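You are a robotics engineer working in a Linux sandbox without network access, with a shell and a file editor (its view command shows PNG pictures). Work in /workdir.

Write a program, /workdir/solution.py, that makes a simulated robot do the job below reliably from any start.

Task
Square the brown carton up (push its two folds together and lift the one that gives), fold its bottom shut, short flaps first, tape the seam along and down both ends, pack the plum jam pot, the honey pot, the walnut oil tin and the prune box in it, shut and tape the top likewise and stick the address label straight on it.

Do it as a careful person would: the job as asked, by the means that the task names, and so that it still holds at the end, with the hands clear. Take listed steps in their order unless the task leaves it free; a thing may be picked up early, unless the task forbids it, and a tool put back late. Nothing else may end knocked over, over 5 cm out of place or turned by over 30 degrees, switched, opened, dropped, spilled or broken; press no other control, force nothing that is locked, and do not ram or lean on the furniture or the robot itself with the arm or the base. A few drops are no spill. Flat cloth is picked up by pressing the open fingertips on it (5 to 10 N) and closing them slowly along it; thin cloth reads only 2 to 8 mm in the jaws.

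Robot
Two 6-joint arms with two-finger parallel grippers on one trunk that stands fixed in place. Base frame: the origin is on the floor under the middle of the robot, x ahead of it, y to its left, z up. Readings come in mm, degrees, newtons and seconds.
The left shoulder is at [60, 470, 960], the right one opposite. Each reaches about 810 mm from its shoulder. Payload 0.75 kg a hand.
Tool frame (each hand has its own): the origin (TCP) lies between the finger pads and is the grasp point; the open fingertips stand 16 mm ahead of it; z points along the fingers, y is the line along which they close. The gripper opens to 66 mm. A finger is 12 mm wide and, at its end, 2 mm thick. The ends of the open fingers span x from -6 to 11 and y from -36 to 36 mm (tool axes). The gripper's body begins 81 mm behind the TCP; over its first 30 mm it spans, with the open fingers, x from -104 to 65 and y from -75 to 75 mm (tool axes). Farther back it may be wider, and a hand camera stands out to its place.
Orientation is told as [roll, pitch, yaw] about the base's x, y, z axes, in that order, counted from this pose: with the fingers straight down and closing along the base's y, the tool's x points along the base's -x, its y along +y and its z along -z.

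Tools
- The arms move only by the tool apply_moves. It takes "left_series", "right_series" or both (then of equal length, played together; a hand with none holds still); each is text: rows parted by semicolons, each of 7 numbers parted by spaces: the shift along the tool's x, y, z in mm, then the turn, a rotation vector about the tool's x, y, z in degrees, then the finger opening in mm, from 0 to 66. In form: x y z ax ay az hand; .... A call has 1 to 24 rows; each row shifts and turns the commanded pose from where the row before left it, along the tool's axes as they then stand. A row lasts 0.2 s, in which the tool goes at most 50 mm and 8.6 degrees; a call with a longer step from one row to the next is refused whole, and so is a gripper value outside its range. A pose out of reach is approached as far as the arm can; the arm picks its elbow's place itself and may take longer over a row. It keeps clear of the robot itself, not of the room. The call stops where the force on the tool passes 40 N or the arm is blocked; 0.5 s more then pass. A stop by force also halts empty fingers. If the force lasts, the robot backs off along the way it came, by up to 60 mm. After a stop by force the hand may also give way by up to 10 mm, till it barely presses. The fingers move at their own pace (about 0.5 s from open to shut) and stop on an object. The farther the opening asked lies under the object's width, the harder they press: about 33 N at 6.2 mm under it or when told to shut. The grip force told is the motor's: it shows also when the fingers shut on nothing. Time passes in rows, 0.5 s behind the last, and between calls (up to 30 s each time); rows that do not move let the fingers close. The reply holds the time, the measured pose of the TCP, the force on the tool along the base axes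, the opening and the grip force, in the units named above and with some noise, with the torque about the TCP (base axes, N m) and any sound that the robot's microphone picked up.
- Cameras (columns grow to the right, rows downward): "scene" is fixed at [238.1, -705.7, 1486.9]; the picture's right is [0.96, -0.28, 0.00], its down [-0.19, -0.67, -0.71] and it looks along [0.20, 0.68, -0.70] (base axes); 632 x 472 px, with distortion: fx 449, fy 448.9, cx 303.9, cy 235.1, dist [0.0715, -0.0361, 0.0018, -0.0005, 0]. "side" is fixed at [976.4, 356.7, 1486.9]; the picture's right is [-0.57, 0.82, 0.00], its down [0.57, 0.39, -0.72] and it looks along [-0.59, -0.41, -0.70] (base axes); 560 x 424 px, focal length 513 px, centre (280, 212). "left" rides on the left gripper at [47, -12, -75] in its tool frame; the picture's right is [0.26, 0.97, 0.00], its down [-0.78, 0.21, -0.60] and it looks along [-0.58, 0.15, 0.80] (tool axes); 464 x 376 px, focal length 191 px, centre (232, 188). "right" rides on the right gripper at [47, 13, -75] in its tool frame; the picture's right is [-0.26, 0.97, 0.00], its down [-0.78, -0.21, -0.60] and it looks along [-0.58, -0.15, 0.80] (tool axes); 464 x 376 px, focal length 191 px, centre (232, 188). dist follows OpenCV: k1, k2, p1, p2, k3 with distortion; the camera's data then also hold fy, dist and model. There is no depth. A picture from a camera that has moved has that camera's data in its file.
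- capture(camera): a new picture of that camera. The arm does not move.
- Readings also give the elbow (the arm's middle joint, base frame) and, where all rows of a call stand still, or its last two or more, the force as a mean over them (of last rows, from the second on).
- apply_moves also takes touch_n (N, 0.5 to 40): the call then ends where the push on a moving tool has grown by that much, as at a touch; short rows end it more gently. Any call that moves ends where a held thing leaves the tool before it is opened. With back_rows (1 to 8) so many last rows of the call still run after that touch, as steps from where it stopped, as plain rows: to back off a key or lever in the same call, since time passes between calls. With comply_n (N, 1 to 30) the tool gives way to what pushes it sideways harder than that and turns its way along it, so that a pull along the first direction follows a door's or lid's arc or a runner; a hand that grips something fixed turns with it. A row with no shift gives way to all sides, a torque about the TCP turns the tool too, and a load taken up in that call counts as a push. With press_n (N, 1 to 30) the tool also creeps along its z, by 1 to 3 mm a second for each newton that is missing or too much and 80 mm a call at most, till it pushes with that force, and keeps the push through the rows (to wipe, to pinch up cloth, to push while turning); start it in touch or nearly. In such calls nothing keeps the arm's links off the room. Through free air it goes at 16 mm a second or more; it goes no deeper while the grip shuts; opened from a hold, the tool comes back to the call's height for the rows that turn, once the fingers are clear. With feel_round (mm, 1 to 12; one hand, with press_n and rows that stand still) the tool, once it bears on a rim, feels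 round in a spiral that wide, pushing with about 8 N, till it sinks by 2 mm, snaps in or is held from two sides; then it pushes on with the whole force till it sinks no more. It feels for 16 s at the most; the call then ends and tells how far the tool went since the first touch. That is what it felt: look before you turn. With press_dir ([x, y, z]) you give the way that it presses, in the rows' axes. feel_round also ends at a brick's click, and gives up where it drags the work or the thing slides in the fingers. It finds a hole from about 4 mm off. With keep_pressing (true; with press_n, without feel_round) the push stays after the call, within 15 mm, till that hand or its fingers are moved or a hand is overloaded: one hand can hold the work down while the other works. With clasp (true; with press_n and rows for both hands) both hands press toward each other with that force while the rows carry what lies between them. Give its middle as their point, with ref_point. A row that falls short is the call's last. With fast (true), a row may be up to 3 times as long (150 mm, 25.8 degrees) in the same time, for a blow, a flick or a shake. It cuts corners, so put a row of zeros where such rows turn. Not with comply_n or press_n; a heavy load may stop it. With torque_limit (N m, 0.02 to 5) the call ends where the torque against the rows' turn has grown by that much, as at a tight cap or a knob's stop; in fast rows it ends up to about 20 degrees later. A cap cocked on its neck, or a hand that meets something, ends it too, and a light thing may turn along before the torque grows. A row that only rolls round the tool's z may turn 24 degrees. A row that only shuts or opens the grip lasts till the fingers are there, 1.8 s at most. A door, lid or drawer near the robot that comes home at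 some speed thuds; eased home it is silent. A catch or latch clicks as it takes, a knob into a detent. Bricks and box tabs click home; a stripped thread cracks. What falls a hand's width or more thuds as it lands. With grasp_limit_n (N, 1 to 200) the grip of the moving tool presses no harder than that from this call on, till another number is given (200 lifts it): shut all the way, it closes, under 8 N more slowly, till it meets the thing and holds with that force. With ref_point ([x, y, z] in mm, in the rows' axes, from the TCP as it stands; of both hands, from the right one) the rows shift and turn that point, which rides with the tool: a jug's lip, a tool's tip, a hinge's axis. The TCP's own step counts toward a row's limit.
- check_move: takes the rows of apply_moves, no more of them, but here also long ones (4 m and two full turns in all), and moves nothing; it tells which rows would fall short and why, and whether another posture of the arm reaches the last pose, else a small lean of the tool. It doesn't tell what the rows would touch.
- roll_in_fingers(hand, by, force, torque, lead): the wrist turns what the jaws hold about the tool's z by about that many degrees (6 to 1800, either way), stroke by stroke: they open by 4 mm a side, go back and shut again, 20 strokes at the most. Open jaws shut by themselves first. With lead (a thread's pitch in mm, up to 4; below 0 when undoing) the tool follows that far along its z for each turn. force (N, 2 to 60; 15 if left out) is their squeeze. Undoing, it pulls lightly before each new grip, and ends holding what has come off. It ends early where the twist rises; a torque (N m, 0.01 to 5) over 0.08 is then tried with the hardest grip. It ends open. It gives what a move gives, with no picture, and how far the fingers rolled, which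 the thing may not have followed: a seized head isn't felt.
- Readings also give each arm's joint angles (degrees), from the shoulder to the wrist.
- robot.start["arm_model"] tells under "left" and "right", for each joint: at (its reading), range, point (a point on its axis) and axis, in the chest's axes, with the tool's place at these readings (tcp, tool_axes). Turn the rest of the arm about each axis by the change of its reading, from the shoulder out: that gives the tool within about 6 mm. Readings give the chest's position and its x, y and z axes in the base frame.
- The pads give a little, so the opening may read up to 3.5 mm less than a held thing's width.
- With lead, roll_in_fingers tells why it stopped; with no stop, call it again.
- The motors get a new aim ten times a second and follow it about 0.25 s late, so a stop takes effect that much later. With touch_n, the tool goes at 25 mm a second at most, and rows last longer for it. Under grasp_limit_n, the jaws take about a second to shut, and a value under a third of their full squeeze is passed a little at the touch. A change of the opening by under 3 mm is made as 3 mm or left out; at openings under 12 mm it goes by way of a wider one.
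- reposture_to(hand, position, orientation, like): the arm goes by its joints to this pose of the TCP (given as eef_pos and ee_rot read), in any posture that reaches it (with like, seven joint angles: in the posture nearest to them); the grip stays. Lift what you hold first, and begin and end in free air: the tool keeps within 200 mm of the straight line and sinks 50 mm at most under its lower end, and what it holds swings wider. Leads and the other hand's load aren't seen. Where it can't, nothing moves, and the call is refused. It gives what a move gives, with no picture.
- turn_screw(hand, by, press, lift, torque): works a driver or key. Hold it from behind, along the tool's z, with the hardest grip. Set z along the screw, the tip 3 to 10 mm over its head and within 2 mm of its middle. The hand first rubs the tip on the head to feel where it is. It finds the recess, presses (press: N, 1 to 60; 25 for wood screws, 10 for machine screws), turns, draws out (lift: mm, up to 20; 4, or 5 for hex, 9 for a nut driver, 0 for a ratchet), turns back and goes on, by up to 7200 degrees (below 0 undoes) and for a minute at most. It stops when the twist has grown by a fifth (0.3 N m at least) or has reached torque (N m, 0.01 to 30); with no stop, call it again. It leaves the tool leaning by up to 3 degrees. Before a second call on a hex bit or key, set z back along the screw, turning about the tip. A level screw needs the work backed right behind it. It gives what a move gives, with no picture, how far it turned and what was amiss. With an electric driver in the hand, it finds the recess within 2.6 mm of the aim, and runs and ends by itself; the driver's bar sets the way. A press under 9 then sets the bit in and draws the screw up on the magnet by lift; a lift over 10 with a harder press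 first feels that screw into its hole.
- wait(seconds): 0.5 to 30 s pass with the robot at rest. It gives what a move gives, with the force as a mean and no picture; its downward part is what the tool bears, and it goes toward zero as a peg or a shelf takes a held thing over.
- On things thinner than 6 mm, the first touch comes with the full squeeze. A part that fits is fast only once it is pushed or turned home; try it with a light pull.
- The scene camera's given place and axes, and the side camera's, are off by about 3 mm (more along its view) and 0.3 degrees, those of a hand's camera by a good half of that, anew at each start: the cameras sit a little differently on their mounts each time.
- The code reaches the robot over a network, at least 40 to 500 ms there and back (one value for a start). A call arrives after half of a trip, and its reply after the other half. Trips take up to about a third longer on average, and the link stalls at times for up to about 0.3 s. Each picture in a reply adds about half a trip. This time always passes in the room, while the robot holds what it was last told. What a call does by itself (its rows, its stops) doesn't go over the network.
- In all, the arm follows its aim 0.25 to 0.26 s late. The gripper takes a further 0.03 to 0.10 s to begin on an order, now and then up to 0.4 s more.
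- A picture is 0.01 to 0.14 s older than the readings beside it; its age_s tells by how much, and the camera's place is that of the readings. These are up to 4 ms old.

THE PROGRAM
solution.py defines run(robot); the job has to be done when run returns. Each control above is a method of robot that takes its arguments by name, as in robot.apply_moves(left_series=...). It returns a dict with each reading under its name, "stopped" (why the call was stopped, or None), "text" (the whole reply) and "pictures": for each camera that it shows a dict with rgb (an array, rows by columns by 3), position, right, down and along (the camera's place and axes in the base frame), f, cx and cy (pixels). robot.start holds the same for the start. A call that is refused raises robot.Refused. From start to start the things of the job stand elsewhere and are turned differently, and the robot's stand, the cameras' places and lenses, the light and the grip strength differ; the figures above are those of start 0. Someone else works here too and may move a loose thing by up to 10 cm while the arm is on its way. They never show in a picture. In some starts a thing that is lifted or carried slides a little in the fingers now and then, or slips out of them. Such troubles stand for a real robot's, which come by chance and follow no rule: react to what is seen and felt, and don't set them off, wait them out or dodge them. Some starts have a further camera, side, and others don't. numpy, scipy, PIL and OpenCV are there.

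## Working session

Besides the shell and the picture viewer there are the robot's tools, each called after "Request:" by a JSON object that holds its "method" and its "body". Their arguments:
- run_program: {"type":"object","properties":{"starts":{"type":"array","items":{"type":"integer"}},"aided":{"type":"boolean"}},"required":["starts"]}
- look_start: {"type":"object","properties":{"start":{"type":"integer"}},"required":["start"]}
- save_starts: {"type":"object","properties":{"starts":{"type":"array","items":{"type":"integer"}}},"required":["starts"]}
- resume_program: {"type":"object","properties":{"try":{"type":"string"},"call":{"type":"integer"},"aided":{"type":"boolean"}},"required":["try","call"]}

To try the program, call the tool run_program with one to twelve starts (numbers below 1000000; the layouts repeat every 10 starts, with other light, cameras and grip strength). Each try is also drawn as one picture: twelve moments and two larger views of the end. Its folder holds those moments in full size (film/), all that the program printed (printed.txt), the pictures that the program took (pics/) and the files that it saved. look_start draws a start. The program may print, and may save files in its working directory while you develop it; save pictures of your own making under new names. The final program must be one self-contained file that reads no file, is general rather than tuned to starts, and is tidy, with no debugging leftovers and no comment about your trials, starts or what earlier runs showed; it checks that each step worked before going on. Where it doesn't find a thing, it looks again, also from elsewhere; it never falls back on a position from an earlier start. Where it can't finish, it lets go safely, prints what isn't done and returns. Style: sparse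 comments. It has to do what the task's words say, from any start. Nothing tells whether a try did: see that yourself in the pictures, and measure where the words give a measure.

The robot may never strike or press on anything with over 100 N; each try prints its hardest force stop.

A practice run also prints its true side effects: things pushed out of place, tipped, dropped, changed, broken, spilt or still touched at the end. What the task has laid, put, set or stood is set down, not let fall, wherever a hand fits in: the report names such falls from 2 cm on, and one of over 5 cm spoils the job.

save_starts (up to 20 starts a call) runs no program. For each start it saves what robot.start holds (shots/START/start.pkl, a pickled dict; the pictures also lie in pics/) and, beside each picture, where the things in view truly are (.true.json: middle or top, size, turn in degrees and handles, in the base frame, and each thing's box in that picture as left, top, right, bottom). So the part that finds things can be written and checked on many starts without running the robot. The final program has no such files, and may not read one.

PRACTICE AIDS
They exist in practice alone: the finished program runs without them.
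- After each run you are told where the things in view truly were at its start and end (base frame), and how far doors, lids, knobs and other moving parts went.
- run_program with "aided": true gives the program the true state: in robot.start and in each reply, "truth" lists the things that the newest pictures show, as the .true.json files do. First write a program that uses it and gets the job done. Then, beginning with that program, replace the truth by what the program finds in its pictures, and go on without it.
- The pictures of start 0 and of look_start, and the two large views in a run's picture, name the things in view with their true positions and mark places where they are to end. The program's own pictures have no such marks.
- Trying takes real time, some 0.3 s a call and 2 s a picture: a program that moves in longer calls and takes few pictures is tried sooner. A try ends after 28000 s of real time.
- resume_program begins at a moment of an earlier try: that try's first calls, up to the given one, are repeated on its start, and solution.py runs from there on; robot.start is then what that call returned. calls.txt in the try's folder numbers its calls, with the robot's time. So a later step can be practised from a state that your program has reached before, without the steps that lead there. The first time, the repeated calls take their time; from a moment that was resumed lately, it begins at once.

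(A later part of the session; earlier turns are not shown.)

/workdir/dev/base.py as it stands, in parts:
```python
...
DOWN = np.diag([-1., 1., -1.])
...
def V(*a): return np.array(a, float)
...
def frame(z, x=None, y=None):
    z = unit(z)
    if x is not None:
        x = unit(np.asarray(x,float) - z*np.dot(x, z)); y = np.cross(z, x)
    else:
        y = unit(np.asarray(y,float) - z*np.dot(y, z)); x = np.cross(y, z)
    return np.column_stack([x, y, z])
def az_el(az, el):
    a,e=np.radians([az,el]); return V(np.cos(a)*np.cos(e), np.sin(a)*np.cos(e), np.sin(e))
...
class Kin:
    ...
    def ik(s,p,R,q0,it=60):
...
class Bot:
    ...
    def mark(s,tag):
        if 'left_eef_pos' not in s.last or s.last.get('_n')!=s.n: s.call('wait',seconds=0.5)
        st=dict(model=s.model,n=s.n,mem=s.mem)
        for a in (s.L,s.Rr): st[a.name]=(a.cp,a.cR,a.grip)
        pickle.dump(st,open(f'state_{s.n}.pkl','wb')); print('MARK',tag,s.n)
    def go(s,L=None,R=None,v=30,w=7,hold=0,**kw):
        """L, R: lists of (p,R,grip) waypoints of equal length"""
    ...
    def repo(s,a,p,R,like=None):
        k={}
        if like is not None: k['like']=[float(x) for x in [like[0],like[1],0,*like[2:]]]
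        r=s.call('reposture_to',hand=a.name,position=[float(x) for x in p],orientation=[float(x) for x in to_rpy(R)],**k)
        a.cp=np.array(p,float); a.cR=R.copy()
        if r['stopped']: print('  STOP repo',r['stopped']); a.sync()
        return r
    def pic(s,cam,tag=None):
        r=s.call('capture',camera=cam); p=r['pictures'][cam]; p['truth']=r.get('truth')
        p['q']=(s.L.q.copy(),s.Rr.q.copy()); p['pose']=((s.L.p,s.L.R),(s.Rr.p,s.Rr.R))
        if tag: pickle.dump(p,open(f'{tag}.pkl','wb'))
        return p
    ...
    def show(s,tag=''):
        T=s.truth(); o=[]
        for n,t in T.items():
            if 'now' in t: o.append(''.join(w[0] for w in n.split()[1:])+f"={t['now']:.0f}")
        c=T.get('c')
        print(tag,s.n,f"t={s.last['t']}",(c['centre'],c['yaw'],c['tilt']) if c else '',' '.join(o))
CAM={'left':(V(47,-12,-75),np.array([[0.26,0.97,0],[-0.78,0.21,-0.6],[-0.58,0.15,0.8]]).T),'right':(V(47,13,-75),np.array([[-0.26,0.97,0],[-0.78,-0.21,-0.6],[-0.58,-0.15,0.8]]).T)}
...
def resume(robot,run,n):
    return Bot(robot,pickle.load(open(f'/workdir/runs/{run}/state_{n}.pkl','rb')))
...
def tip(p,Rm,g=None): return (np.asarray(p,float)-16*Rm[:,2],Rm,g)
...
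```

```bash
cd /workdir; head -28 runs/005_start3/printed.txt | cut -c1-150;  python3 dev/mont.py 005 3 1
```

```text
l p[475.3 163.7 784. ] e[ 2.3 -1.3  3. ] de[-0.2 -0.1 -0.1] f[ 1.1 -0.8  3.9] w66.0 q[ 36  45  74   0  61 126]
r p[ 473.4 -241.3  786.9] e[0.4 3.7 5.9] de[ 0.9 -0.1 -0. ] f[1.1 0.5 4. ] w66.0 q[ 29  37  89   1  53 118]
l p[476.1 163.7 759.1] e[ 3.1 -1.3  5.1] de[-0.2 -0.1 -0.1] f[ 1.6 -1.1  3.9] w66.0 q[ 36  48  74   0  58 126]
r p[ 473.8 -241.2  758.4] e[0.8 3.8 4.4] de[ 0.9 -0.  -0.1] f[ 0.7 -0.3  4.1] w66.0 q[ 29  40  89   1  50 118]
 5 t=6.8 ([473.0, 35.0, 742.0], -90.0, 0) lw=2 rw=2 ltf=0 rtf=-0 lbf=0 rbf=-0 bw=178 ftf=0
l p[477.5 157.9 755.6] e[ 4.5 11.9  1.6] de[ 0.8  0.5 -0.5] f[-16.1  15.8   7.2] w65.6 q[ 37  50  71   0  60 127]
r p[ 477.7 -235.   756.1] e[  4.7 -13.    2.1] de[ 0.2  0.3 -1.4] f[-10.8 -11.7   5. ] w66.0 q[ 29  42  87   0  52 120]
 6 t=8.5 ([476.0, 34.0, 742.0], -89.0, 0) rw=2 lw=2 ltf=0 rbf=-0 bw=178 rtf=-0 lbf=0 bbf=0
MARK push 7
l p[477.9 157.9 755.6] e[ 4.9 11.9  1.6] de[ 0.8  0.5 -0.5] f[-14.4  14.9   6.9] w65.6 q[ 37  50  71   0  60 127]
r p[ 475.8 -235.   756.9] e[  2.8 -16.3 -11.7] de[-1.   1.1 -1.3] f[11.5  0.4 -8.4] w66.0 q[ 29  42  87   2  52 119]
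6 8 t=11.0 ([476.0, 34.0, 742.0], -89.0, 0) lw=2 rw=2 rbf=-0 ltf=0 bw=178 lbf=0 rtf=-0 bbf=0
l p[478.2 158.  755.7] e[ 5.2 12.   1.7] de[ 0.9  0.5 -0.6] f[-13.6  14.3   7.2] w65.6 q[ 37  50  71   0  60 126]
r p[ 476.8 -234.2  770.7] e[  3.8 -17.3 -12.4] de[-0.9  1.3 -1.5] f[ 9.2 -1.6 -7.8] w66.0 q[ 28  40  87   4  53 118]
12 9 t=12.4 ([477.0, 34.0, 746.0], -89.0, 2) lw=2 rw=2 rbf=-0 ltf=0 bw=178 lbf=0 rtf=-0 bbf=0
l p[478.6 158.4 755.7] e[ 5.6 12.4  1.7] de[ 0.9  0.4 -0.8] f[-12.3  13.5   7.2] w66.0 q[ 37  50  71   0  60 126]
r p[ 479.1 -232.3  789.4] e[  6.1 -20.3 -12.4] de[-1.2  0.9 -1.2] f[12.6 -1.  -6.6] w66.0 q[ 28  38  87   6  54 116]
20 10 t=13.8 ([478.0, 35.0, 751.0], -89.0, 5) lw=2 rw=2 ltf=0 rbf=-0 bw=178 lbf=0 rtf=-0 bbf=0
l p[479.1 158.8 755.6] e[ 6.1 12.8  1.6] de[ 0.9  0.4 -0.7] f[-11.5  12.8   7.6] w66.0 q[ 37  50  71   0  60 126]
r p[ 479.3 -229.8  808.6] e[  6.3 -27.6 -15.2] de[-1.8  1.2 -0.9] f[ 4.1 -7.9 -6. ] w66.0 q[ 27  36  87   8  55 113]
30 12 t=15.5 ([478.0, 36.0, 757.0], -89.0, 8) lw=2 ltf=0 lbf=0 bw=178 ftf=0 bbf=0 fbf=0 btf=0
l p[479.8 160.2 755.6] e[ 6.8 14.2  1.6] de[ 1.   0.4 -0.4] f[-10.5  12.4   7.5] w66.0 q[ 37  50  71  -1  60 126]
r p[ 488.  -223.5  838.3] e[ 15.  -42.9 -14.3] de[-2.6  0.5 -0.5] f[  0.2 -15.4  -3.7] w66.0 q[ 26  33  86  12  57 110]
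45 13 t=17.3 ([481.0, 39.0, 766.0], -88.0, 13) lw=2 ltf=0 lbf=0 bw=178 ftf=0 fbf=0 bbf=0 btf=0
  >> 15 ['stopped in row 4 (left hand): the force on the tool passed its limit at 40 N (the readings are from after the stop); the commanded pose is n
  STOP stopped in row 4 (left hand): the force on the tool passed its limit at 40 N (the readings are from after the stop); the commanded pose is now 
l p[481.  159.6 756.3] e[0. 0. 0.] de[0. 0. 0.] f[-10.3   7.2   2.7] w66.0 q[ 35  49  73   3  57 124]
r p[ 486.8 -225.4  846.8] e[0. 0. 0.] de[0. 0. 0.] f[-10.   -4.2   0.7] w66.0 q[ 25  32  86  13  57 109]
6
```

View /workdir/tmp/a.png

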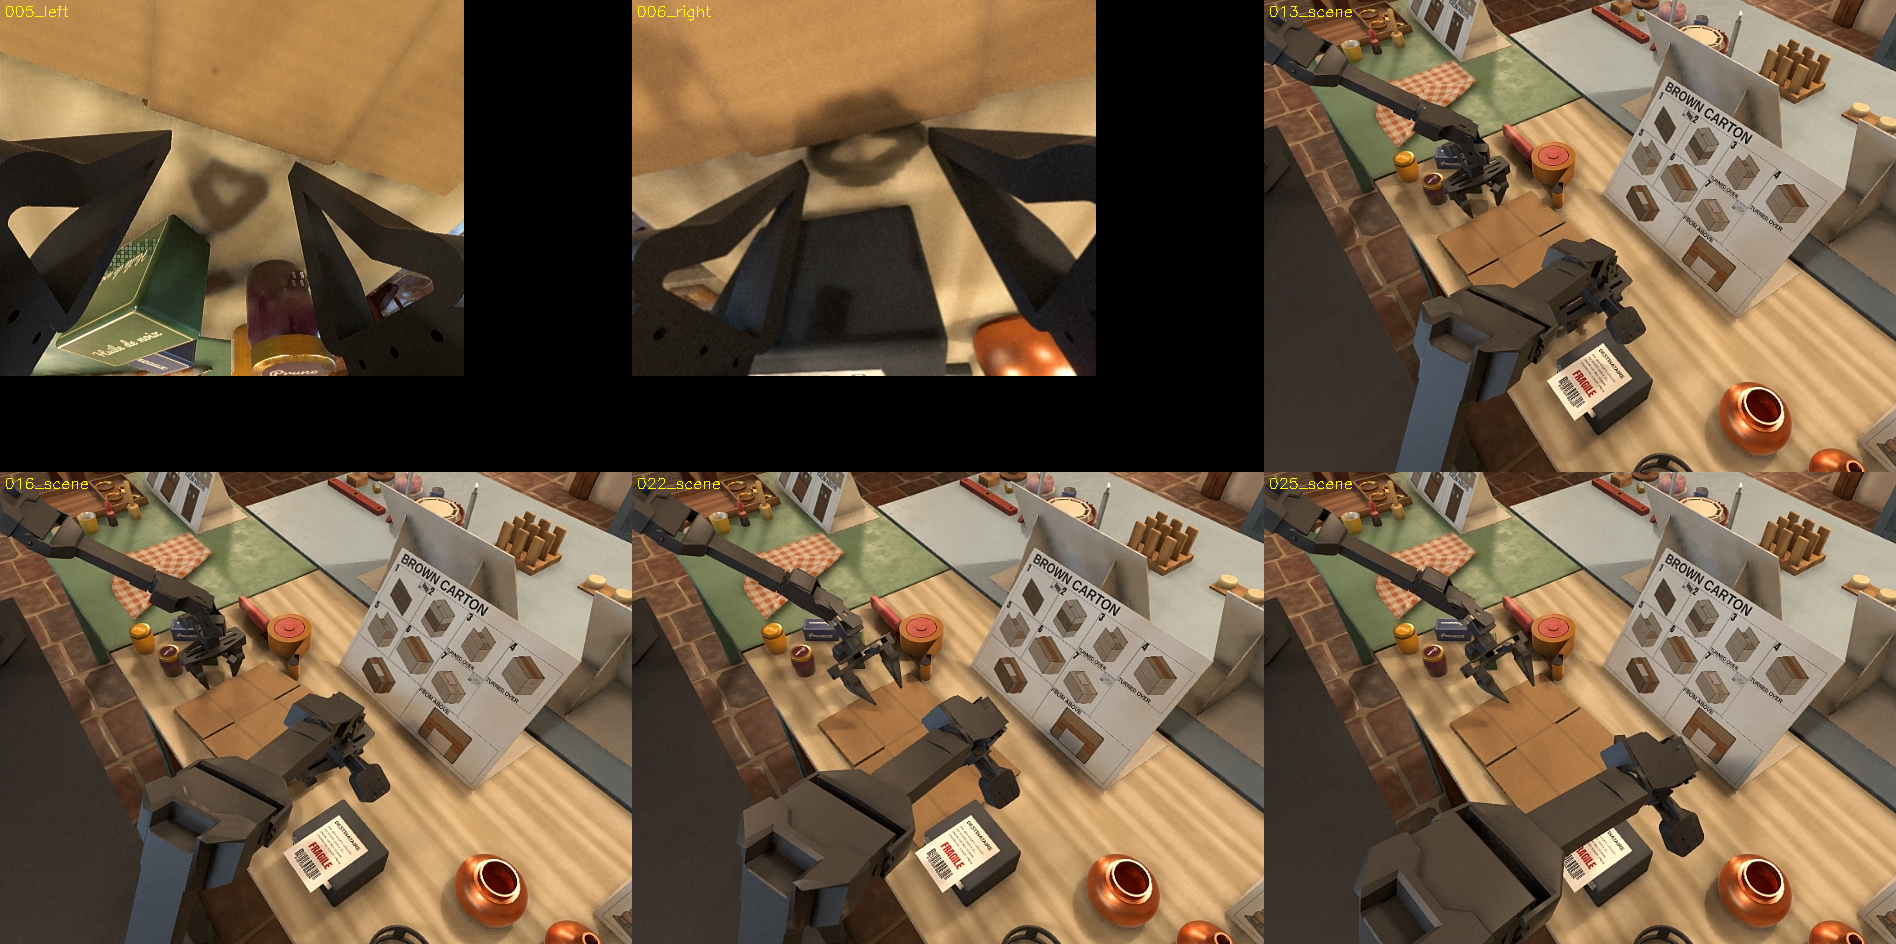

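```bash
cd /workdir; cat > solution.py <<'EOF'
import sys; sys.path.insert(0,'/workdir/dev')
from base import *
def run(robot):
    b=resume(robot,'005_start3',7); L=b.L; R=b.Rr
    RR=frame(-Z,x=Y); RL=frame(-Z,x=-Y)
    b.go(R=tip(V(473,-222,775),RR),v=10,hold=1); print(L); print(R); b.show()
    for d in (4,8,12,16,20,24):
        r=b.go(L=tip(V(473,146-d,738),RL),R=tip(V(473,-222+d,775),RR),v=4,hold=2); print(L); print(R); b.show(d)
        if r['stopped']: break
    b.pic('scene')
EOF
```

```text
(no output)
```

Request:
{"method": "resume_program", "body": {"try": "005_start3", "call": 7, "aided": true}}

```text
start 3: the program ran to its end; ended at 20 s after 8 calls; force stops 0; side effects: pk carton is still touched; picture: runs/006_start3/film.png
truly, at the start (base frame, mm): brown carton middle [473.0, 35.0, 742.0], turned -90.0 degrees; plum jam pot middle [407.0, 255.0, 771.0], turned -152.0 degrees; brown carton inside top [428.0, 35.0, 818.0], turned -90.0 degrees; honey pot middle [384.0, 364.0, 771.0], turned 133.0 degrees; walnut oil tin middle [505.0, 248.0, 770.0], turned 145.0 degrees; prune box middle [498.0, 345.0, 760.0], turned 54.0 degrees; address label middle [410.0, -340.0, 815.0], turned -90.0 degrees; brown carton back bottom flap middle [384.0, -115.0, 751.0], turned to 0.0 degrees (shut 90.0, open 0.0); brown carton left bottom flap middle [388.0, 70.0, 748.0], turned to 0.0 degrees (shut 90.0, open 0.0); brown carton right bottom flap middle [388.0, -150.0, 744.0], turned to -0.0 degrees (shut 90.0, open 0.0); brown carton front bottom flap middle [384.0, 35.0, 742.0], turned to 0.0 degrees (shut 90.0, open 0.0); brown carton left wall middle [473.0, 70.0, 748.0], turned to 2.0 degrees (shut 90.0, open 0.0); brown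 carton back wall middle [473.0, -115.0, 751.0], turned to 178.0 degrees (shut 90.0, open 0.0); brown carton right wall middle [473.0, -150.0, 744.0], turned to 2.0 degrees (shut 90.0, open 0.0); brown carton left top flap middle [558.0, 70.0, 748.0], turned to 0.0 degrees (shut 90.0, open 0.0); red tape gun middle [677.0, 211.0, 769.0], turned -90.0 degrees
truly, at the end (base frame, mm): brown carton middle [491.0, 2.0, 742.0], turned -87.0 degrees; plum jam pot middle [407.0, 255.0, 771.0], turned -152.0 degrees; brown carton inside top [447.0, 0.0, 818.0], turned -87.0 degrees; honey pot middle [384.0, 364.0, 771.0], turned 133.0 degrees; walnut oil tin middle [505.0, 248.0, 770.0], turned 145.0 degrees; prune box middle [498.0, 345.0, 760.0], turned 54.0 degrees; address label middle [410.0, -340.0, 815.0], turned -90.0 degrees; brown carton back wall middle [499.0, -147.0, 751.0], turned to 178.0 degrees (shut 90.0, open 0.0); brown carton left wall middle [489.0, 37.0, 748.0], turned to 2.0 degrees (shut 90.0, open 0.0); brown carton back bottom flap middle [411.0, -152.0, 751.0], turned to 0.1 degrees (shut 90.0, open 0.0); brown carton left bottom flap middle [405.0, 33.0, 748.0], turned to 0.0 degrees (shut 90.0, open 0.0); brown carton right top flap middle [586.0, -178.0, 744.0], turned to -0.0 degrees (shut 90.0, open 0.0); brown carton left top flap middle [574.0, 42.0, 748.0], turned to 0.0 degrees (shut 90.0, open 0.0); brown carton back top flap middle [588.0, -143.0, 751.0], turned to 0.2 degrees (shut 90.0, open 0.0); brown carton front bottom flap middle [403.0, -2.0, 742.0], turned to 0.4 degrees (shut 90.0, open 0.0); label feeder middle [436.0, -340.0, 777.0], turned -90.0 degrees
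truly, parts that move: brown carton back bottom flap turns from 90 (shut) to 0 (open) degrees: 0 at the start, 0 to 0.1 on the way, 0.1 at the end; brown carton left bottom flap turns from 90 (shut) to 0 (open) degrees: 0 at the start, 0 to 0 on the way, 0 at the end; brown carton right bottom flap turns from 90 (shut) to 0 (open) degrees: -0 at the start, -0 to 0.3 on the way, 0.2 at the end; brown carton front bottom flap turns from 90 (shut) to 0 (open) degrees: 0 at the start, 0 to 0.4 on the way, 0.4 at the end; brown carton left wall turns from 90 (shut) to 0 (open) degrees: 2 at the start, 2 to 2 on the way, 2 at the end; brown carton back wall turns from 90 (shut) to 0 (open) degrees: 178 at the start, 178 to 178 on the way, 178 at the end; brown carton right wall turns from 90 (shut) to 0 (open) degrees: 2 at the start, 2 to 2 on the way, 2 at the end; brown carton left top flap turns from 90 (shut) to 0 (open) degrees: 0 at the start, 0 to 0 on the way, 0 at the end
l p[478.3 156.7 755.7] e[ 5.3 10.7  1.7] de[0.7 0.4 0. ] f[-11.4  11.3   5.7] w66.0 q[ 37  50  71   0  60 127]
r p[ 471.2 -234.3  777.3] e[ -1.8 -12.3 -13.7] de[-0.6  1.7 -1.8] f[ 1.6 -2.9 -7.6] w66.0 q[ 30  40  86   0  56 121]
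 8 t=11.2 ([476.0, 32.0, 744.0], -89.0, 1) lw=2 rw=2 rbf=-0 ltf=0 bw=178 lbf=0 rtf=-0 bbf=0
l p[478.8 156.6 755.7] e[ 5.8 14.6  1.7] de[0.8 0.5 0. ] f[-15.6  16.4   7.2] w65.6 q[ 37  50  71   0  60 127]
r p[ 475.3 -233.1  781.4] e[  2.3 -15.1  -9.6] de[-0.5  1.3 -2.4] f[-1.  -6.  -4.8] w66.0 q[ 30  40  85   0  56 122]
4 9 t=12.6 ([478.0, 33.0, 746.0], -89.0, 2) lw=2 rw=2 rbf=-0 ltf=0 bw=178 lbf=0 rtf=-0 bbf=0
l p[479.5 156.2 755.9] e[ 6.5 18.2  1.9] de[1.2 0.8 0.5] f[-20.2  20.2  11.8] w64.9 q[ 37  50  70   0  61 128]
r p[ 477.9 -232.6  783.7] e[  4.9 -18.6  -7.3] de[-0.5  1.  -3.2] f[-3.8 -9.1 -2.4] w66.0 q[ 30  40  85   0  57 123]
8 10 t=14.2 ([479.0, 32.0, 747.0], -89.0, 2) lw=2 rw=2 rbf=-0 bw=178 ltf=0 lbf=0 rtf=-0 bbf=0
l p[480.2 155.9 756.1] e[ 7.2 21.9  2.1] de[1.6 1.  1. ] f[-23.2  23.8  14.3] w64.3 q[ 37  51  69  -1  62 128]
r p[ 482.  -231.9  787.7] e[  9.  -21.9  -3.3] de[-0.4  0.5 -3.8] f[ -6.5 -12.3   0.2] w66.0 q[ 29  40  84   0  57 123]
12 11 t=15.5 ([481.0, 32.0, 748.0], -88.0, 3) lw=2 rw=2 rbf=-0 bw=178 ltf=0 lbf=0 rtf=-0 bbf=0
l p[472.7 131.2 755.6] e[-0.3  1.2  1.6] de[ 0.4  0.2 -0.1] f[-12.8  11.8   6.5] w66.0 q[ 39  52  67   0  62 129]
r p[ 469.3 -203.6  790.6] e[-3.7  2.4 -0.4] de[ 0.5  0.6 -0.1] f[-8.1 -6.6  2.1] w66.0 q[ 33  40  83   1  57 122]
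16 12 t=16.9 ([491.0, 9.0, 742.0], -87.0, 0) rw=2 rbf=0 bw=178 lw=2 bbf=0 lbf=0 rtf=-0 ltf=0
l p[474.8 128.3 755.6] e[1.8 2.3 1.6] de[ 0.1 -0.1  0.1] f[-11.4  10.2   3.4] w66.0 q[ 40  52  66   0  62 130]
r p[ 470.9 -200.8  792.1] e[-2.1  1.2  1.1] de[0.7 0.2 0. ] f[-10.3  -6.6   2.1] w66.0 q[ 33  40  83   1  57 122]
20 13 t=18.3 ([491.0, 6.0, 742.0], -87.0, 0) rw=2 rbf=0 bw=178 lw=2 bbf=0 lbf=0 rtf=-0 ltf=0 btf=0
l p[475.9 124.6 755.6] e[2.9 2.6 1.6] de[0.2 0.  0.2] f[-12.   10.2   3.4] w66.0 q[ 40  53  65   0  62 130]
r p[ 471.2 -197.5  791.8] e[-1.8  0.5  0.8] de[ 0.7  0.2 -0.1] f[-9.9 -6.7  2.5] w66.0 q[ 33  40  82   1  58 123]
24 14 t=19.7 ([491.0, 2.0, 742.0], -87.0, 0) rw=2 bw=178 rbf=0 lw=2 bbf=0 lbf=0 rtf=-0 ltf=0 btf=0
```

```bash
cd /workdir; cat >> dev/base.py <<'EOF'
def at(p,Rm,local,g=None): return (np.asarray(p,float)-Rm@np.asarray(local,float),Rm,g)
EOF
cat > solution.py <<'EOF'
import sys; sys.path.insert(0,'/workdir/dev')
from base import *
def run(robot):
    b=Bot(robot); L=b.L; R=b.Rr
    RR=frame(az_el(90,-78),x=-X); RL=frame(az_el(-90,-74),x=-X)
    l=lambda y,z: at(V(473,y,z),RL,(2,33,16)); r=lambda y,z: at(V(473,y,z),RR,(2,-33,16))
    b.go(L=l(162,900),R=r(-240,900),v=45,w=8.5)
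    b.go(L=l(162,765),R=r(-240,765)); 
    b.go(L=l(162,728),R=r(-240,728),v=8,hold=2); print(L); print(R)
    b.go(L=l(146,731),R=r(-222,731),v=6,hold=2); print(L); print(R); b.show()
    b.pic('left'); b.pic('right')
    b.mark('push')
    for d,z in ((5,731),(5,740),(5,750),(10,750),(10,760),(15,760),(20,760),(25,770)):
        rr=b.go(L=l(146-d,731),R=r(-222+d,z),v=4,hold=2); print(L); print(R); b.show((d,z))
        if rr['stopped']: break
    b.pic('scene'); b.pic('left'); b.pic('right')
EOF
```

```text
(no output)
```

Request:
{"method": "run_program", "body": {"starts": [3], "aided": true}}

```text
start 3: the program ran to its end; ended at 21 s after 18 calls; force stops 0; side effects: pk carton is still touched; pk carton right is still touched; picture: runs/007_start3/film.png
truly, at the start (base frame, mm): brown carton middle [473.0, 35.0, 742.0], turned -90.0 degrees; plum jam pot middle [407.0, 255.0, 771.0], turned -152.0 degrees; brown carton inside top [428.0, 35.0, 818.0], turned -90.0 degrees; honey pot middle [384.0, 364.0, 771.0], turned 133.0 degrees; walnut oil tin middle [505.0, 248.0, 770.0], turned 145.0 degrees; prune box middle [498.0, 345.0, 760.0], turned 54.0 degrees; address label middle [410.0, -340.0, 815.0], turned -90.0 degrees; brown carton back bottom flap middle [384.0, -115.0, 751.0], turned to 0.0 degrees (shut 90.0, open 0.0); brown carton left bottom flap middle [388.0, 70.0, 748.0], turned to 0.0 degrees (shut 90.0, open 0.0); brown carton right bottom flap middle [388.0, -150.0, 744.0], turned to -0.0 degrees (shut 90.0, open 0.0); brown carton front bottom flap middle [384.0, 35.0, 742.0], turned to 0.0 degrees (shut 90.0, open 0.0); brown carton left wall middle [473.0, 70.0, 748.0], turned to 2.0 degrees (shut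 90.0, open 0.0); brown carton back wall middle [473.0, -115.0, 751.0], turned to 178.0 degrees (shut 90.0, open 0.0); brown carton right wall middle [473.0, -150.0, 744.0], turned to 2.0 degrees (shut 90.0, open 0.0); brown carton left top flap middle [558.0, 70.0, 748.0], turned to 0.0 degrees (shut 90.0, open 0.0); red tape gun middle [677.0, 211.0, 769.0], turned -90.0 degrees
truly, at the end (base frame, mm): brown carton middle [479.0, 33.0, 747.0], turned -90.0 degrees; plum jam pot middle [407.0, 255.0, 771.0], turned -152.0 degrees; brown carton inside top [434.0, 37.0, 823.0], turned -90.0 degrees; honey pot middle [384.0, 364.0, 771.0], turned 133.0 degrees; walnut oil tin middle [505.0, 242.0, 770.0], turned 144.0 degrees; prune box middle [498.0, 345.0, 760.0], turned 54.0 degrees; address label middle [410.0, -340.0, 815.0], turned -90.0 degrees; brown carton right wall middle [478.0, -152.0, 757.0], turned to 2.0 degrees (shut 90.0, open 0.0); brown carton left wall middle [479.0, 68.0, 752.0], turned to 2.0 degrees (shut 90.0, open 0.0); brown carton back wall middle [478.0, -116.0, 762.0], turned to 178.0 degrees (shut 90.0, open 0.0); brown carton left top flap middle [564.0, 68.0, 752.0], turned to 0.0 degrees (shut 90.0, open 0.0); brown carton right top flap middle [563.0, -152.0, 757.0], turned to -0.0 degrees (shut 90.0, open 0.0); brown carton left bottom flap middle [394.0, 69.0, 752.0], turned to 0.0 degrees (shut 90.0, open 0.0); brown carton front top flap middle [568.0, 32.0, 747.0], turned to 0.0 degrees (shut 90.0, open 0.0); brown carton back top flap middle [567.0, -117.0, 762.0], turned to 0.0 degrees (shut 90.0, open 0.0); brown carton back bottom flap middle [389.0, -116.0, 762.0], turned to 0.0 degrees (shut 90.0, open 0.0)
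truly, parts that move: brown carton back bottom flap turns from 90 (shut) to 0 (open) degrees: 0 at the start, 0 to 0 on the way, 0 at the end; brown carton left bottom flap turns from 90 (shut) to 0 (open) degrees: 0 at the start, 0 to 0 on the way, 0 at the end; brown carton right bottom flap turns from 90 (shut) to 0 (open) degrees: -0 at the start, -0 to -0 on the way, -0 at the end; brown carton front bottom flap turns from 90 (shut) to 0 (open) degrees: 0 at the start, 0 to 0 on the way, 0 at the end; brown carton left wall turns from 90 (shut) to 0 (open) degrees: 2 at the start, 2 to 2 on the way, 2 at the end; brown carton back wall turns from 90 (shut) to 0 (open) degrees: 178 at the start, 178 to 178 on the way, 178 at the end; brown carton right wall turns from 90 (shut) to 0 (open) degrees: 2 at the start, 2 to 2 on the way, 2 at the end; brown carton left top flap turns from 90 (shut) to 0 (open) degrees: 0 at the start, 0 to 0 on the way, 0 at the end
.0 q[35 48 75 17 49 26]
r p[ 478.7 -205.2  762. ] e[  3.7 -17.2   8.5] de[-0.2  1.5 -4. ] f[-21.4 -18.   22.9] w66.0 q[28 42 87 15 47 22]
(5, 731) 8 t=10.0 ([473.0, 35.0, 742.0], -90.0, 0) lw=2 rw=2 ltf=0 bw=178 rtf=-0 rbf=-0 lbf=0 ftf=0 btf=0
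l p[481.7 120.7 763. ] e[6.7 7.  7.5] de[0.1 0.  1.2] f[-10.7  10.7  11.1] w66.0 q[35 48 75 17 49 26]
r p[ 474.8 -192.8  762.9] e[-0.2 -4.8  0.4] de[ 0.   0.6 -0.6] f[-7.4 -6.3  3.7] w66.0 q[30 42 87 15 47 20]
(5, 740) 9 t=11.7 ([473.0, 36.0, 742.0], -90.0, 0) rw=2 lw=2 bw=178 ltf=0 rtf=-0 rbf=-0 lbf=0 ftf=0 btf=0
l p[481.7 120.7 763. ] e[6.7 7.  7.5] de[0.1 0.  1.3] f[-10.5  10.5  11.1] w66.0 q[35 48 75 17 49 26]
r p[ 471.6 -192.8  763.2] e[-3.4 -4.8 -9.3] de[-0.3  1.4 -0.4] f[-0.4 -2.  -5.3] w66.0 q[30 42 87 15 48 21]
(5, 750) 10 t=13.3 ([472.0, 36.0, 742.0], -91.0, 0) rw=2 lw=2 bw=178 ltf=0 rtf=-0 rbf=-0 lbf=0 ftf=0 btf=0
l p[482.6 120.8 762.8] e[ 7.6 12.1  7.3] de[0.5 0.5 1.8] f[-17.6  16.7  14.8] w66.0 q[35 48 74 17 50 27]
r p[ 474.3 -192.4  765.8] e[-0.7 -9.4 -6.7] de[-0.4  1.2 -0.8] f[-5.3 -6.5 -2.5] w66.0 q[30 42 86 14 48 21]
(10, 750) 11 t=14.7 ([473.0, 36.0, 743.0], -90.0, 0) rw=2 lw=2 bw=178 ltf=0 rtf=-0 rbf=-0 lbf=0 ftf=0 btf=0
l p[482.7 120.6 762.8] e[ 7.7 11.9  7.3] de[0.5 0.4 1.8] f[-15.5  15.6  14.4] w66.0 q[35 48 74 17 50 27]
r p[ 472.2 -192.7  768.4] e[ -2.8  -9.7 -14.1] de[-0.7  1.9 -0.9] f[ 2.7 -1.2 -8.9] w66.0 q[30 41 86 14 49 22]
(10, 760) 12 t=16.2 ([472.0, 36.0, 743.0], -91.0, 1) rw=2 lw=2 bw=178 ltf=0 rtf=-0 rbf=-0 lbf=0 ftf=0 btf=0
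l p[484.8 119.9 762.8] e[ 9.8 16.2  7.3] de[0.7 0.7 2.6] f[-18.9  19.2  16.8] w66.0 q[35 48 74 16 50 28]
r p[ 475.8 -192.7  771.6] e[  0.8 -14.7 -10.9] de[-0.9  1.6 -1.2] f[-2.  -6.3 -4.7] w66.0 q[30 41 85 14 50 22]
(15, 760) 13 t=17.6 ([474.0, 35.0, 744.0], -90.0, 1) rw=2 lw=2 bw=178 ltf=0 rtf=-0 rbf=-0 lbf=0 ftf=0 btf=0
l p[487.5 118.5 762.5] e[12.5 19.8  7. ] de[0.9 0.7 2.9] f[-21.   22.3  19.4] w66.0 q[35 49 72 16 51 29]
r p[ 479.7 -193.7  774.2] e[  4.7 -20.7  -8.3] de[-1.   1.3 -1.5] f[ -6.  -11.   -2.2] w66.0 q[29 41 85 13 50 23]
(20, 760) 14 t=19.0 ([477.0, 34.0, 745.0], -90.0, 2) rw=2 lw=2 bw=178 ltf=0 rtf=-0 rbf=-0 lbf=0 ftf=0 btf=0
l p[489.9 117.5 762.4] e[14.9 23.8  6.9] de[1.1 0.8 3.2] f[-21.5  23.7  19.4] w66.0 q[35 50 71 16 52 29]
r p[ 481.3 -194.4  778.6] e[  6.3 -26.4 -13.9] de[-1.5  1.7 -1.9] f[ -2.2 -10.3  -6. ] w66.0 q[29 41 84 13 52 24]
(25, 770) 15 t=20.6 ([479.0, 33.0, 747.0], -90.0, 3) rw=2 lw=2 bw=178 ltf=0 rtf=-0 rbf=-0 lbf=0 ftf=0 btf=0
```

```bash
cd /workdir; head -8 runs/007_start3/printed.txt | cut -c1-150;  python3 dev/mont.py 007 2 1.7 left right
```

```text
l p[479.7 131.9 764.4] e[ 4.7 -2.8 11.9] de[-0.2 -0.9 -0.4] f[-3.2  2.3 10.5] w65.6 q[34 46 79 18 47 22]
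r p[ 475.7 -206.1  762.8] e[ 0.7  4.9 12.3] de[ 0.7 -0.1 -0.3] f[-6.1 -4.3 17.6] w66.0 q[28 40 90 16 45 17]
l p[481.  120.4 763.2] e[6.  1.7 7.7] de[-0.3 -0.6  0.3] f[-9.2  7.6  7.6] w66.0 q[35 47 76 18 48 24]
r p[ 477.9 -205.4  762.2] e[  2.9 -12.4   8.7] de[ 0.   1.2 -3.2] f[-18.7 -15.3  20.4] w66.0 q[28 41 88 15 47 21]
 4 t=7.3 ([473.0, 35.0, 742.0], -90.0, 0) lw=2 rw=2 ltf=0 bw=178 rtf=-0 rbf=-0 lbf=0 ftf=0 btf=0
MARK push 7
l p[481.8 120.7 762.8] e[6.8 7.  7.3] de[ 0.  -0.2  1. ] f[-12.6  11.9  10.2] w66.0 q[35 48 75 17 49 26]
r p[ 478.7 -205.2  762. ] e[  3.7 -17.2   8.5] de[-0.2  1.5 -4. ] f[-21.4 -18.   22.9] w66.0 q[28 42 87 15 47 22]
4
```

View /workdir/tmp/a.png

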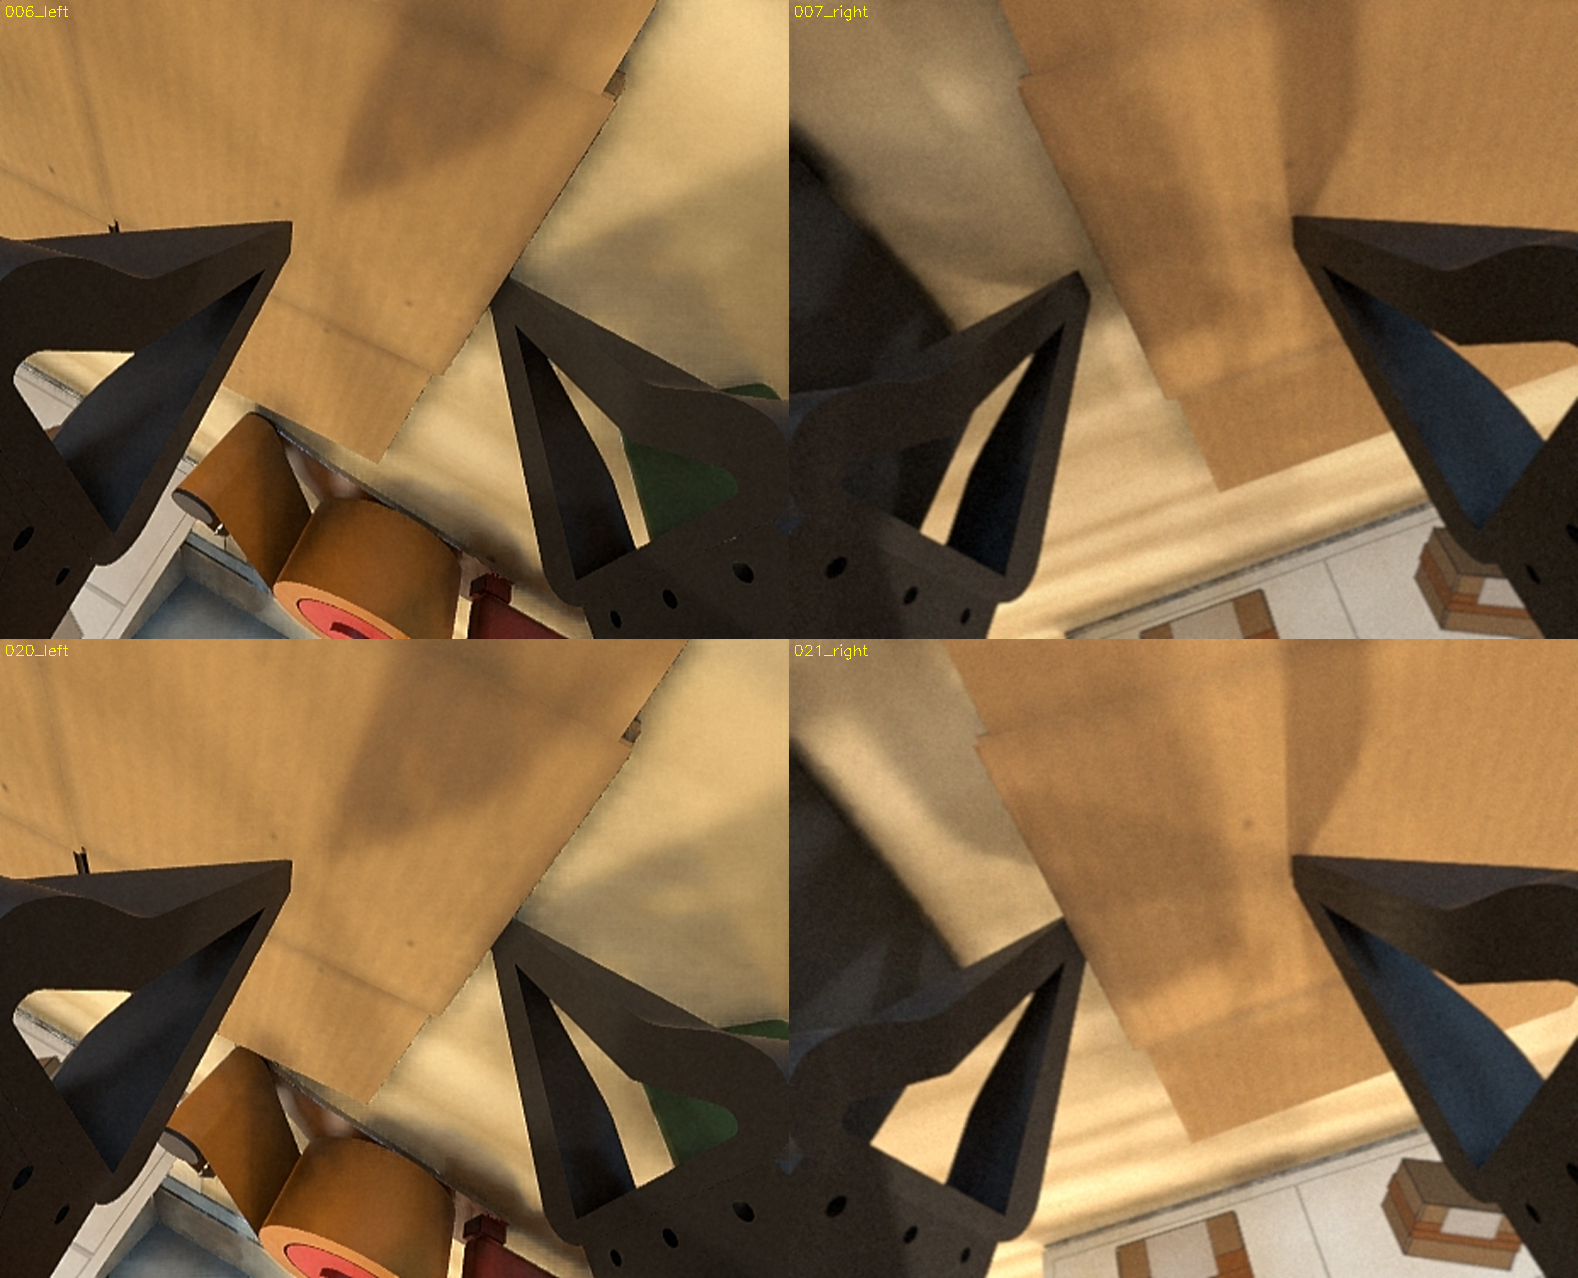

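```bash
cd /workdir; cat >> dev/base.py <<'EOF'
def best_q(a,p,R,seeds=None):
    out=[]
    az=np.degrees(np.arctan2(p[1]-a.kin.pt[1][1],p[0]-60))*a.kin.ax[0][2]
    for s in seeds or [a.q,[az,20,100,0,50,0],[az,20,100,0,-50,0],[az,20,100,90,60,-90],[az,20,100,-90,60,90],[az,20,100,-90,-60,90],[az,20,100,90,-60,-90],[az,20,100,0,50,150],[az,20,100,0,50,-150]]:
        q,e=a.kin.ik(p,R,s)
        if e<1: out.append((np.abs(q-a.q).sum(),q))
    return min(out,key=lambda t:t[0])[1] if out else None
EOF
cat > solution.py <<'EOF'
import sys; sys.path.insert(0,'/workdir/dev')
from base import *
def run(robot):
    b=Bot(robot); L=b.L; R=b.Rr
    b.go(R=(V(330,-330,1000),DOWN),v=45)
    def look(a,c,az,el,tag):
        Rm=frame(az_el(az,el),x=-Z); p=c-Rm@CAM[a.name][0]
        q=best_q(a,p,Rm); print(tag,p,q)
        if q is None: return
        b.repo(a,p+70*Z,Rm,like=q); b.go(**{a.name[0].upper():(p,Rm)},v=20,hold=2); b.pic(a.name,tag); print(a)
        b.go(**{a.name[0].upper():(p+100*Z,Rm)})
    look(L,V(318,125,775),-15,-38,'A')
    look(L,V(315,10,778),-25,-38,'B')
    look(L,V(400,185,778),-75,-38,'A2')
    b.repo(L,V(350,330,1000),DOWN)
    look(R,V(318,-215,778),25,-38,'C')
    look(R,V(318,-80,778),25,-38,'D')
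EOF
```

```text
(no output)
```

Request:
{"method": "run_program", "body": {"starts": [1]}}

```text
start 1: the program ran to its end; ended at 33 s after 22 calls; force stops 0; side effects: none; picture: runs/008_start1/film.png
truly, at the start (base frame, mm): brown carton middle [473.0, 35.0, 742.0], turned -90.0 degrees; plum jam pot middle [363.0, 393.0, 771.0], turned -31.0 degrees; brown carton inside top [428.0, 35.0, 818.0], turned -90.0 degrees; honey pot middle [386.0, 303.0, 771.0], turned -84.0 degrees; walnut oil tin middle [534.0, 261.0, 770.0], turned -46.0 degrees; prune box middle [548.0, 369.0, 760.0], turned -64.0 degrees; address label middle [410.0, -340.0, 815.0], turned -90.0 degrees; brown carton front bottom flap middle [384.0, 35.0, 742.0], turned to 0.0 degrees (shut 90.0, open 0.0); brown carton left bottom flap middle [388.0, 70.0, 748.0], turned to 0.0 degrees (shut 90.0, open 0.0); brown carton back bottom flap middle [384.0, -115.0, 751.0], turned to 0.0 degrees (shut 90.0, open 0.0); brown carton right bottom flap middle [388.0, -150.0, 744.0], turned to -0.0 degrees (shut 90.0, open 0.0); brown carton left wall middle [473.0, 70.0, 748.0], turned to 2.0 degrees (shut 90.0, open 0.0); brown carton back wall middle [473.0, -115.0, 751.0], turned to 178.0 degrees (shut 90.0, open 0.0); brown carton right wall middle [473.0, -150.0, 744.0], turned to 2.0 degrees (shut 90.0, open 0.0); brown carton front top flap middle [562.0, 35.0, 742.0], turned to 0.0 degrees (shut 90.0, open 0.0); brown carton left top flap middle [558.0, 70.0, 748.0], turned to 0.0 degrees (shut 90.0, open 0.0)
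truly, at the end (base frame, mm): brown carton middle [473.0, 35.0, 742.0], turned -90.0 degrees; plum jam pot middle [363.0, 393.0, 771.0], turned -31.0 degrees; brown carton inside top [428.0, 35.0, 819.0], turned -90.0 degrees; honey pot middle [386.0, 303.0, 771.0], turned -84.0 degrees; walnut oil tin middle [534.0, 261.0, 770.0], turned -46.0 degrees; prune box middle [548.0, 369.0, 760.0], turned -64.0 degrees; address label middle [410.0, -340.0, 815.0], turned -90.0 degrees; brown carton back bottom flap middle [384.0, -115.0, 751.0], turned to 0.5 degrees (shut 90.0, open 0.0); brown carton back wall middle [473.0, -115.0, 751.0], turned to 178.0 degrees (shut 90.0, open 0.0); brown carton right bottom flap middle [388.0, -150.0, 744.0], turned to -0.1 degrees (shut 90.0, open 0.0); brown carton front bottom flap middle [384.0, 35.0, 742.0], turned to 0.0 degrees (shut 90.0, open 0.0); brown carton right wall middle [473.0, -150.0, 744.0], turned to 2.0 degrees (shut 90.0, open 0.0); brown carton left bottom flap middle [388.0, 70.0, 748.0], turned to 0.3 degrees (shut 90.0, open 0.0); brown carton left wall middle [473.0, 70.0, 748.0], turned to 2.0 degrees (shut 90.0, open 0.0); brown carton back top flap middle [562.0, -115.0, 751.0], turned to 0.0 degrees (shut 90.0, open 0.0); brown carton right top flap middle [558.0, -150.0, 744.0], turned to -0.0 degrees (shut 90.0, open 0.0)
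truly, parts that move: brown carton front bottom flap turns from 90 (shut) to 0 (open) degrees: 0 at the start, 0 to 0.1 on the way, 0 at the end; brown carton left bottom flap turns from 90 (shut) to 0 (open) degrees: 0 at the start, 0 to 0.4 on the way, 0.3 at the end; brown carton back bottom flap turns from 90 (shut) to 0 (open) degrees: 0 at the start, 0 to 0.5 on the way, 0.5 at the end; brown carton right bottom flap turns from 90 (shut) to 0 (open) degrees: -0 at the start, -0.1 to -0 on the way, -0.1 at the end; brown carton left wall turns from 90 (shut) to 0 (open) degrees: 2 at the start, 2 to 2 on the way, 2 at the end; brown carton back wall turns from 90 (shut) to 0 (open) degrees: 178 at the start, 178 to 178 on the way, 178 at the end; brown carton right wall turns from 90 (shut) to 0 (open) degrees: 2 at the start, 2 to 2 on the way, 2 at the end; brown carton front top flap turns from 90 (shut) to 0 (open) degrees: 0 at the start, 0 to 0 on the way, 0 at the end
A [406.1 113.8 765.9] [ 58.4  38.8 114.2  66.9 -36.  -32. ]
l p[406.5 116.  766.8] e[0.4 2.2 0.9] de[-0.5  0.3  0.5] f[-3.   5.8 10.4] w66.0 q[ 58  38 115  67 -36 -31]
B [399.9 -16.3 768.9] [ 64.8  48.3  89.9  85.6 -30.4 -57.7]
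l p[398.7 -15.8 770.7] e[-1.2  0.5  1.8] de[-0.4  0.1  0.3] f[-4.2  7.7 10.2] w66.0 q[ 65  48  90  86 -31 -57]
A2 [434.4 103.1 768.9] [  32.8   40.8  107.9  108.7   33.9 -141.4]
l p[429.6 105.7 764.4] e[-4.8  2.6 -4.5] de[ 0.6  0.7 -0. ] f[-6.7  3.7  7.4] w66.0 q[  33   41  109  109   34 -141]
C [ 403.3 -189.6  768.9] [ 46.8  32.6 131.6  28.6 -37.7  -9.6]
r p[ 399.2 -193.6  764.3] e[-4.1 -4.  -4.6] de[-0.7  0.8  0. ] f[-3.5 -3.3  6.5] w66.0 q[ 47  33 132  29 -37 -10]
D [403.3 -54.6 768.9] [ 60.1  41.3 106.5  64.3 -30.1 -37.5]
r p[400.5 -56.9 765.3] e[-2.8 -2.3 -3.6] de[-0.4  0.6 -0.2] f[-3.4 -6.   7.5] w66.0 q[ 60  41 107  65 -30 -38]
```

```bash
cd /workdir; python3 dev/mont.py 008 2 2.1 left right crop=0,0,464,220
```

```text
5
```

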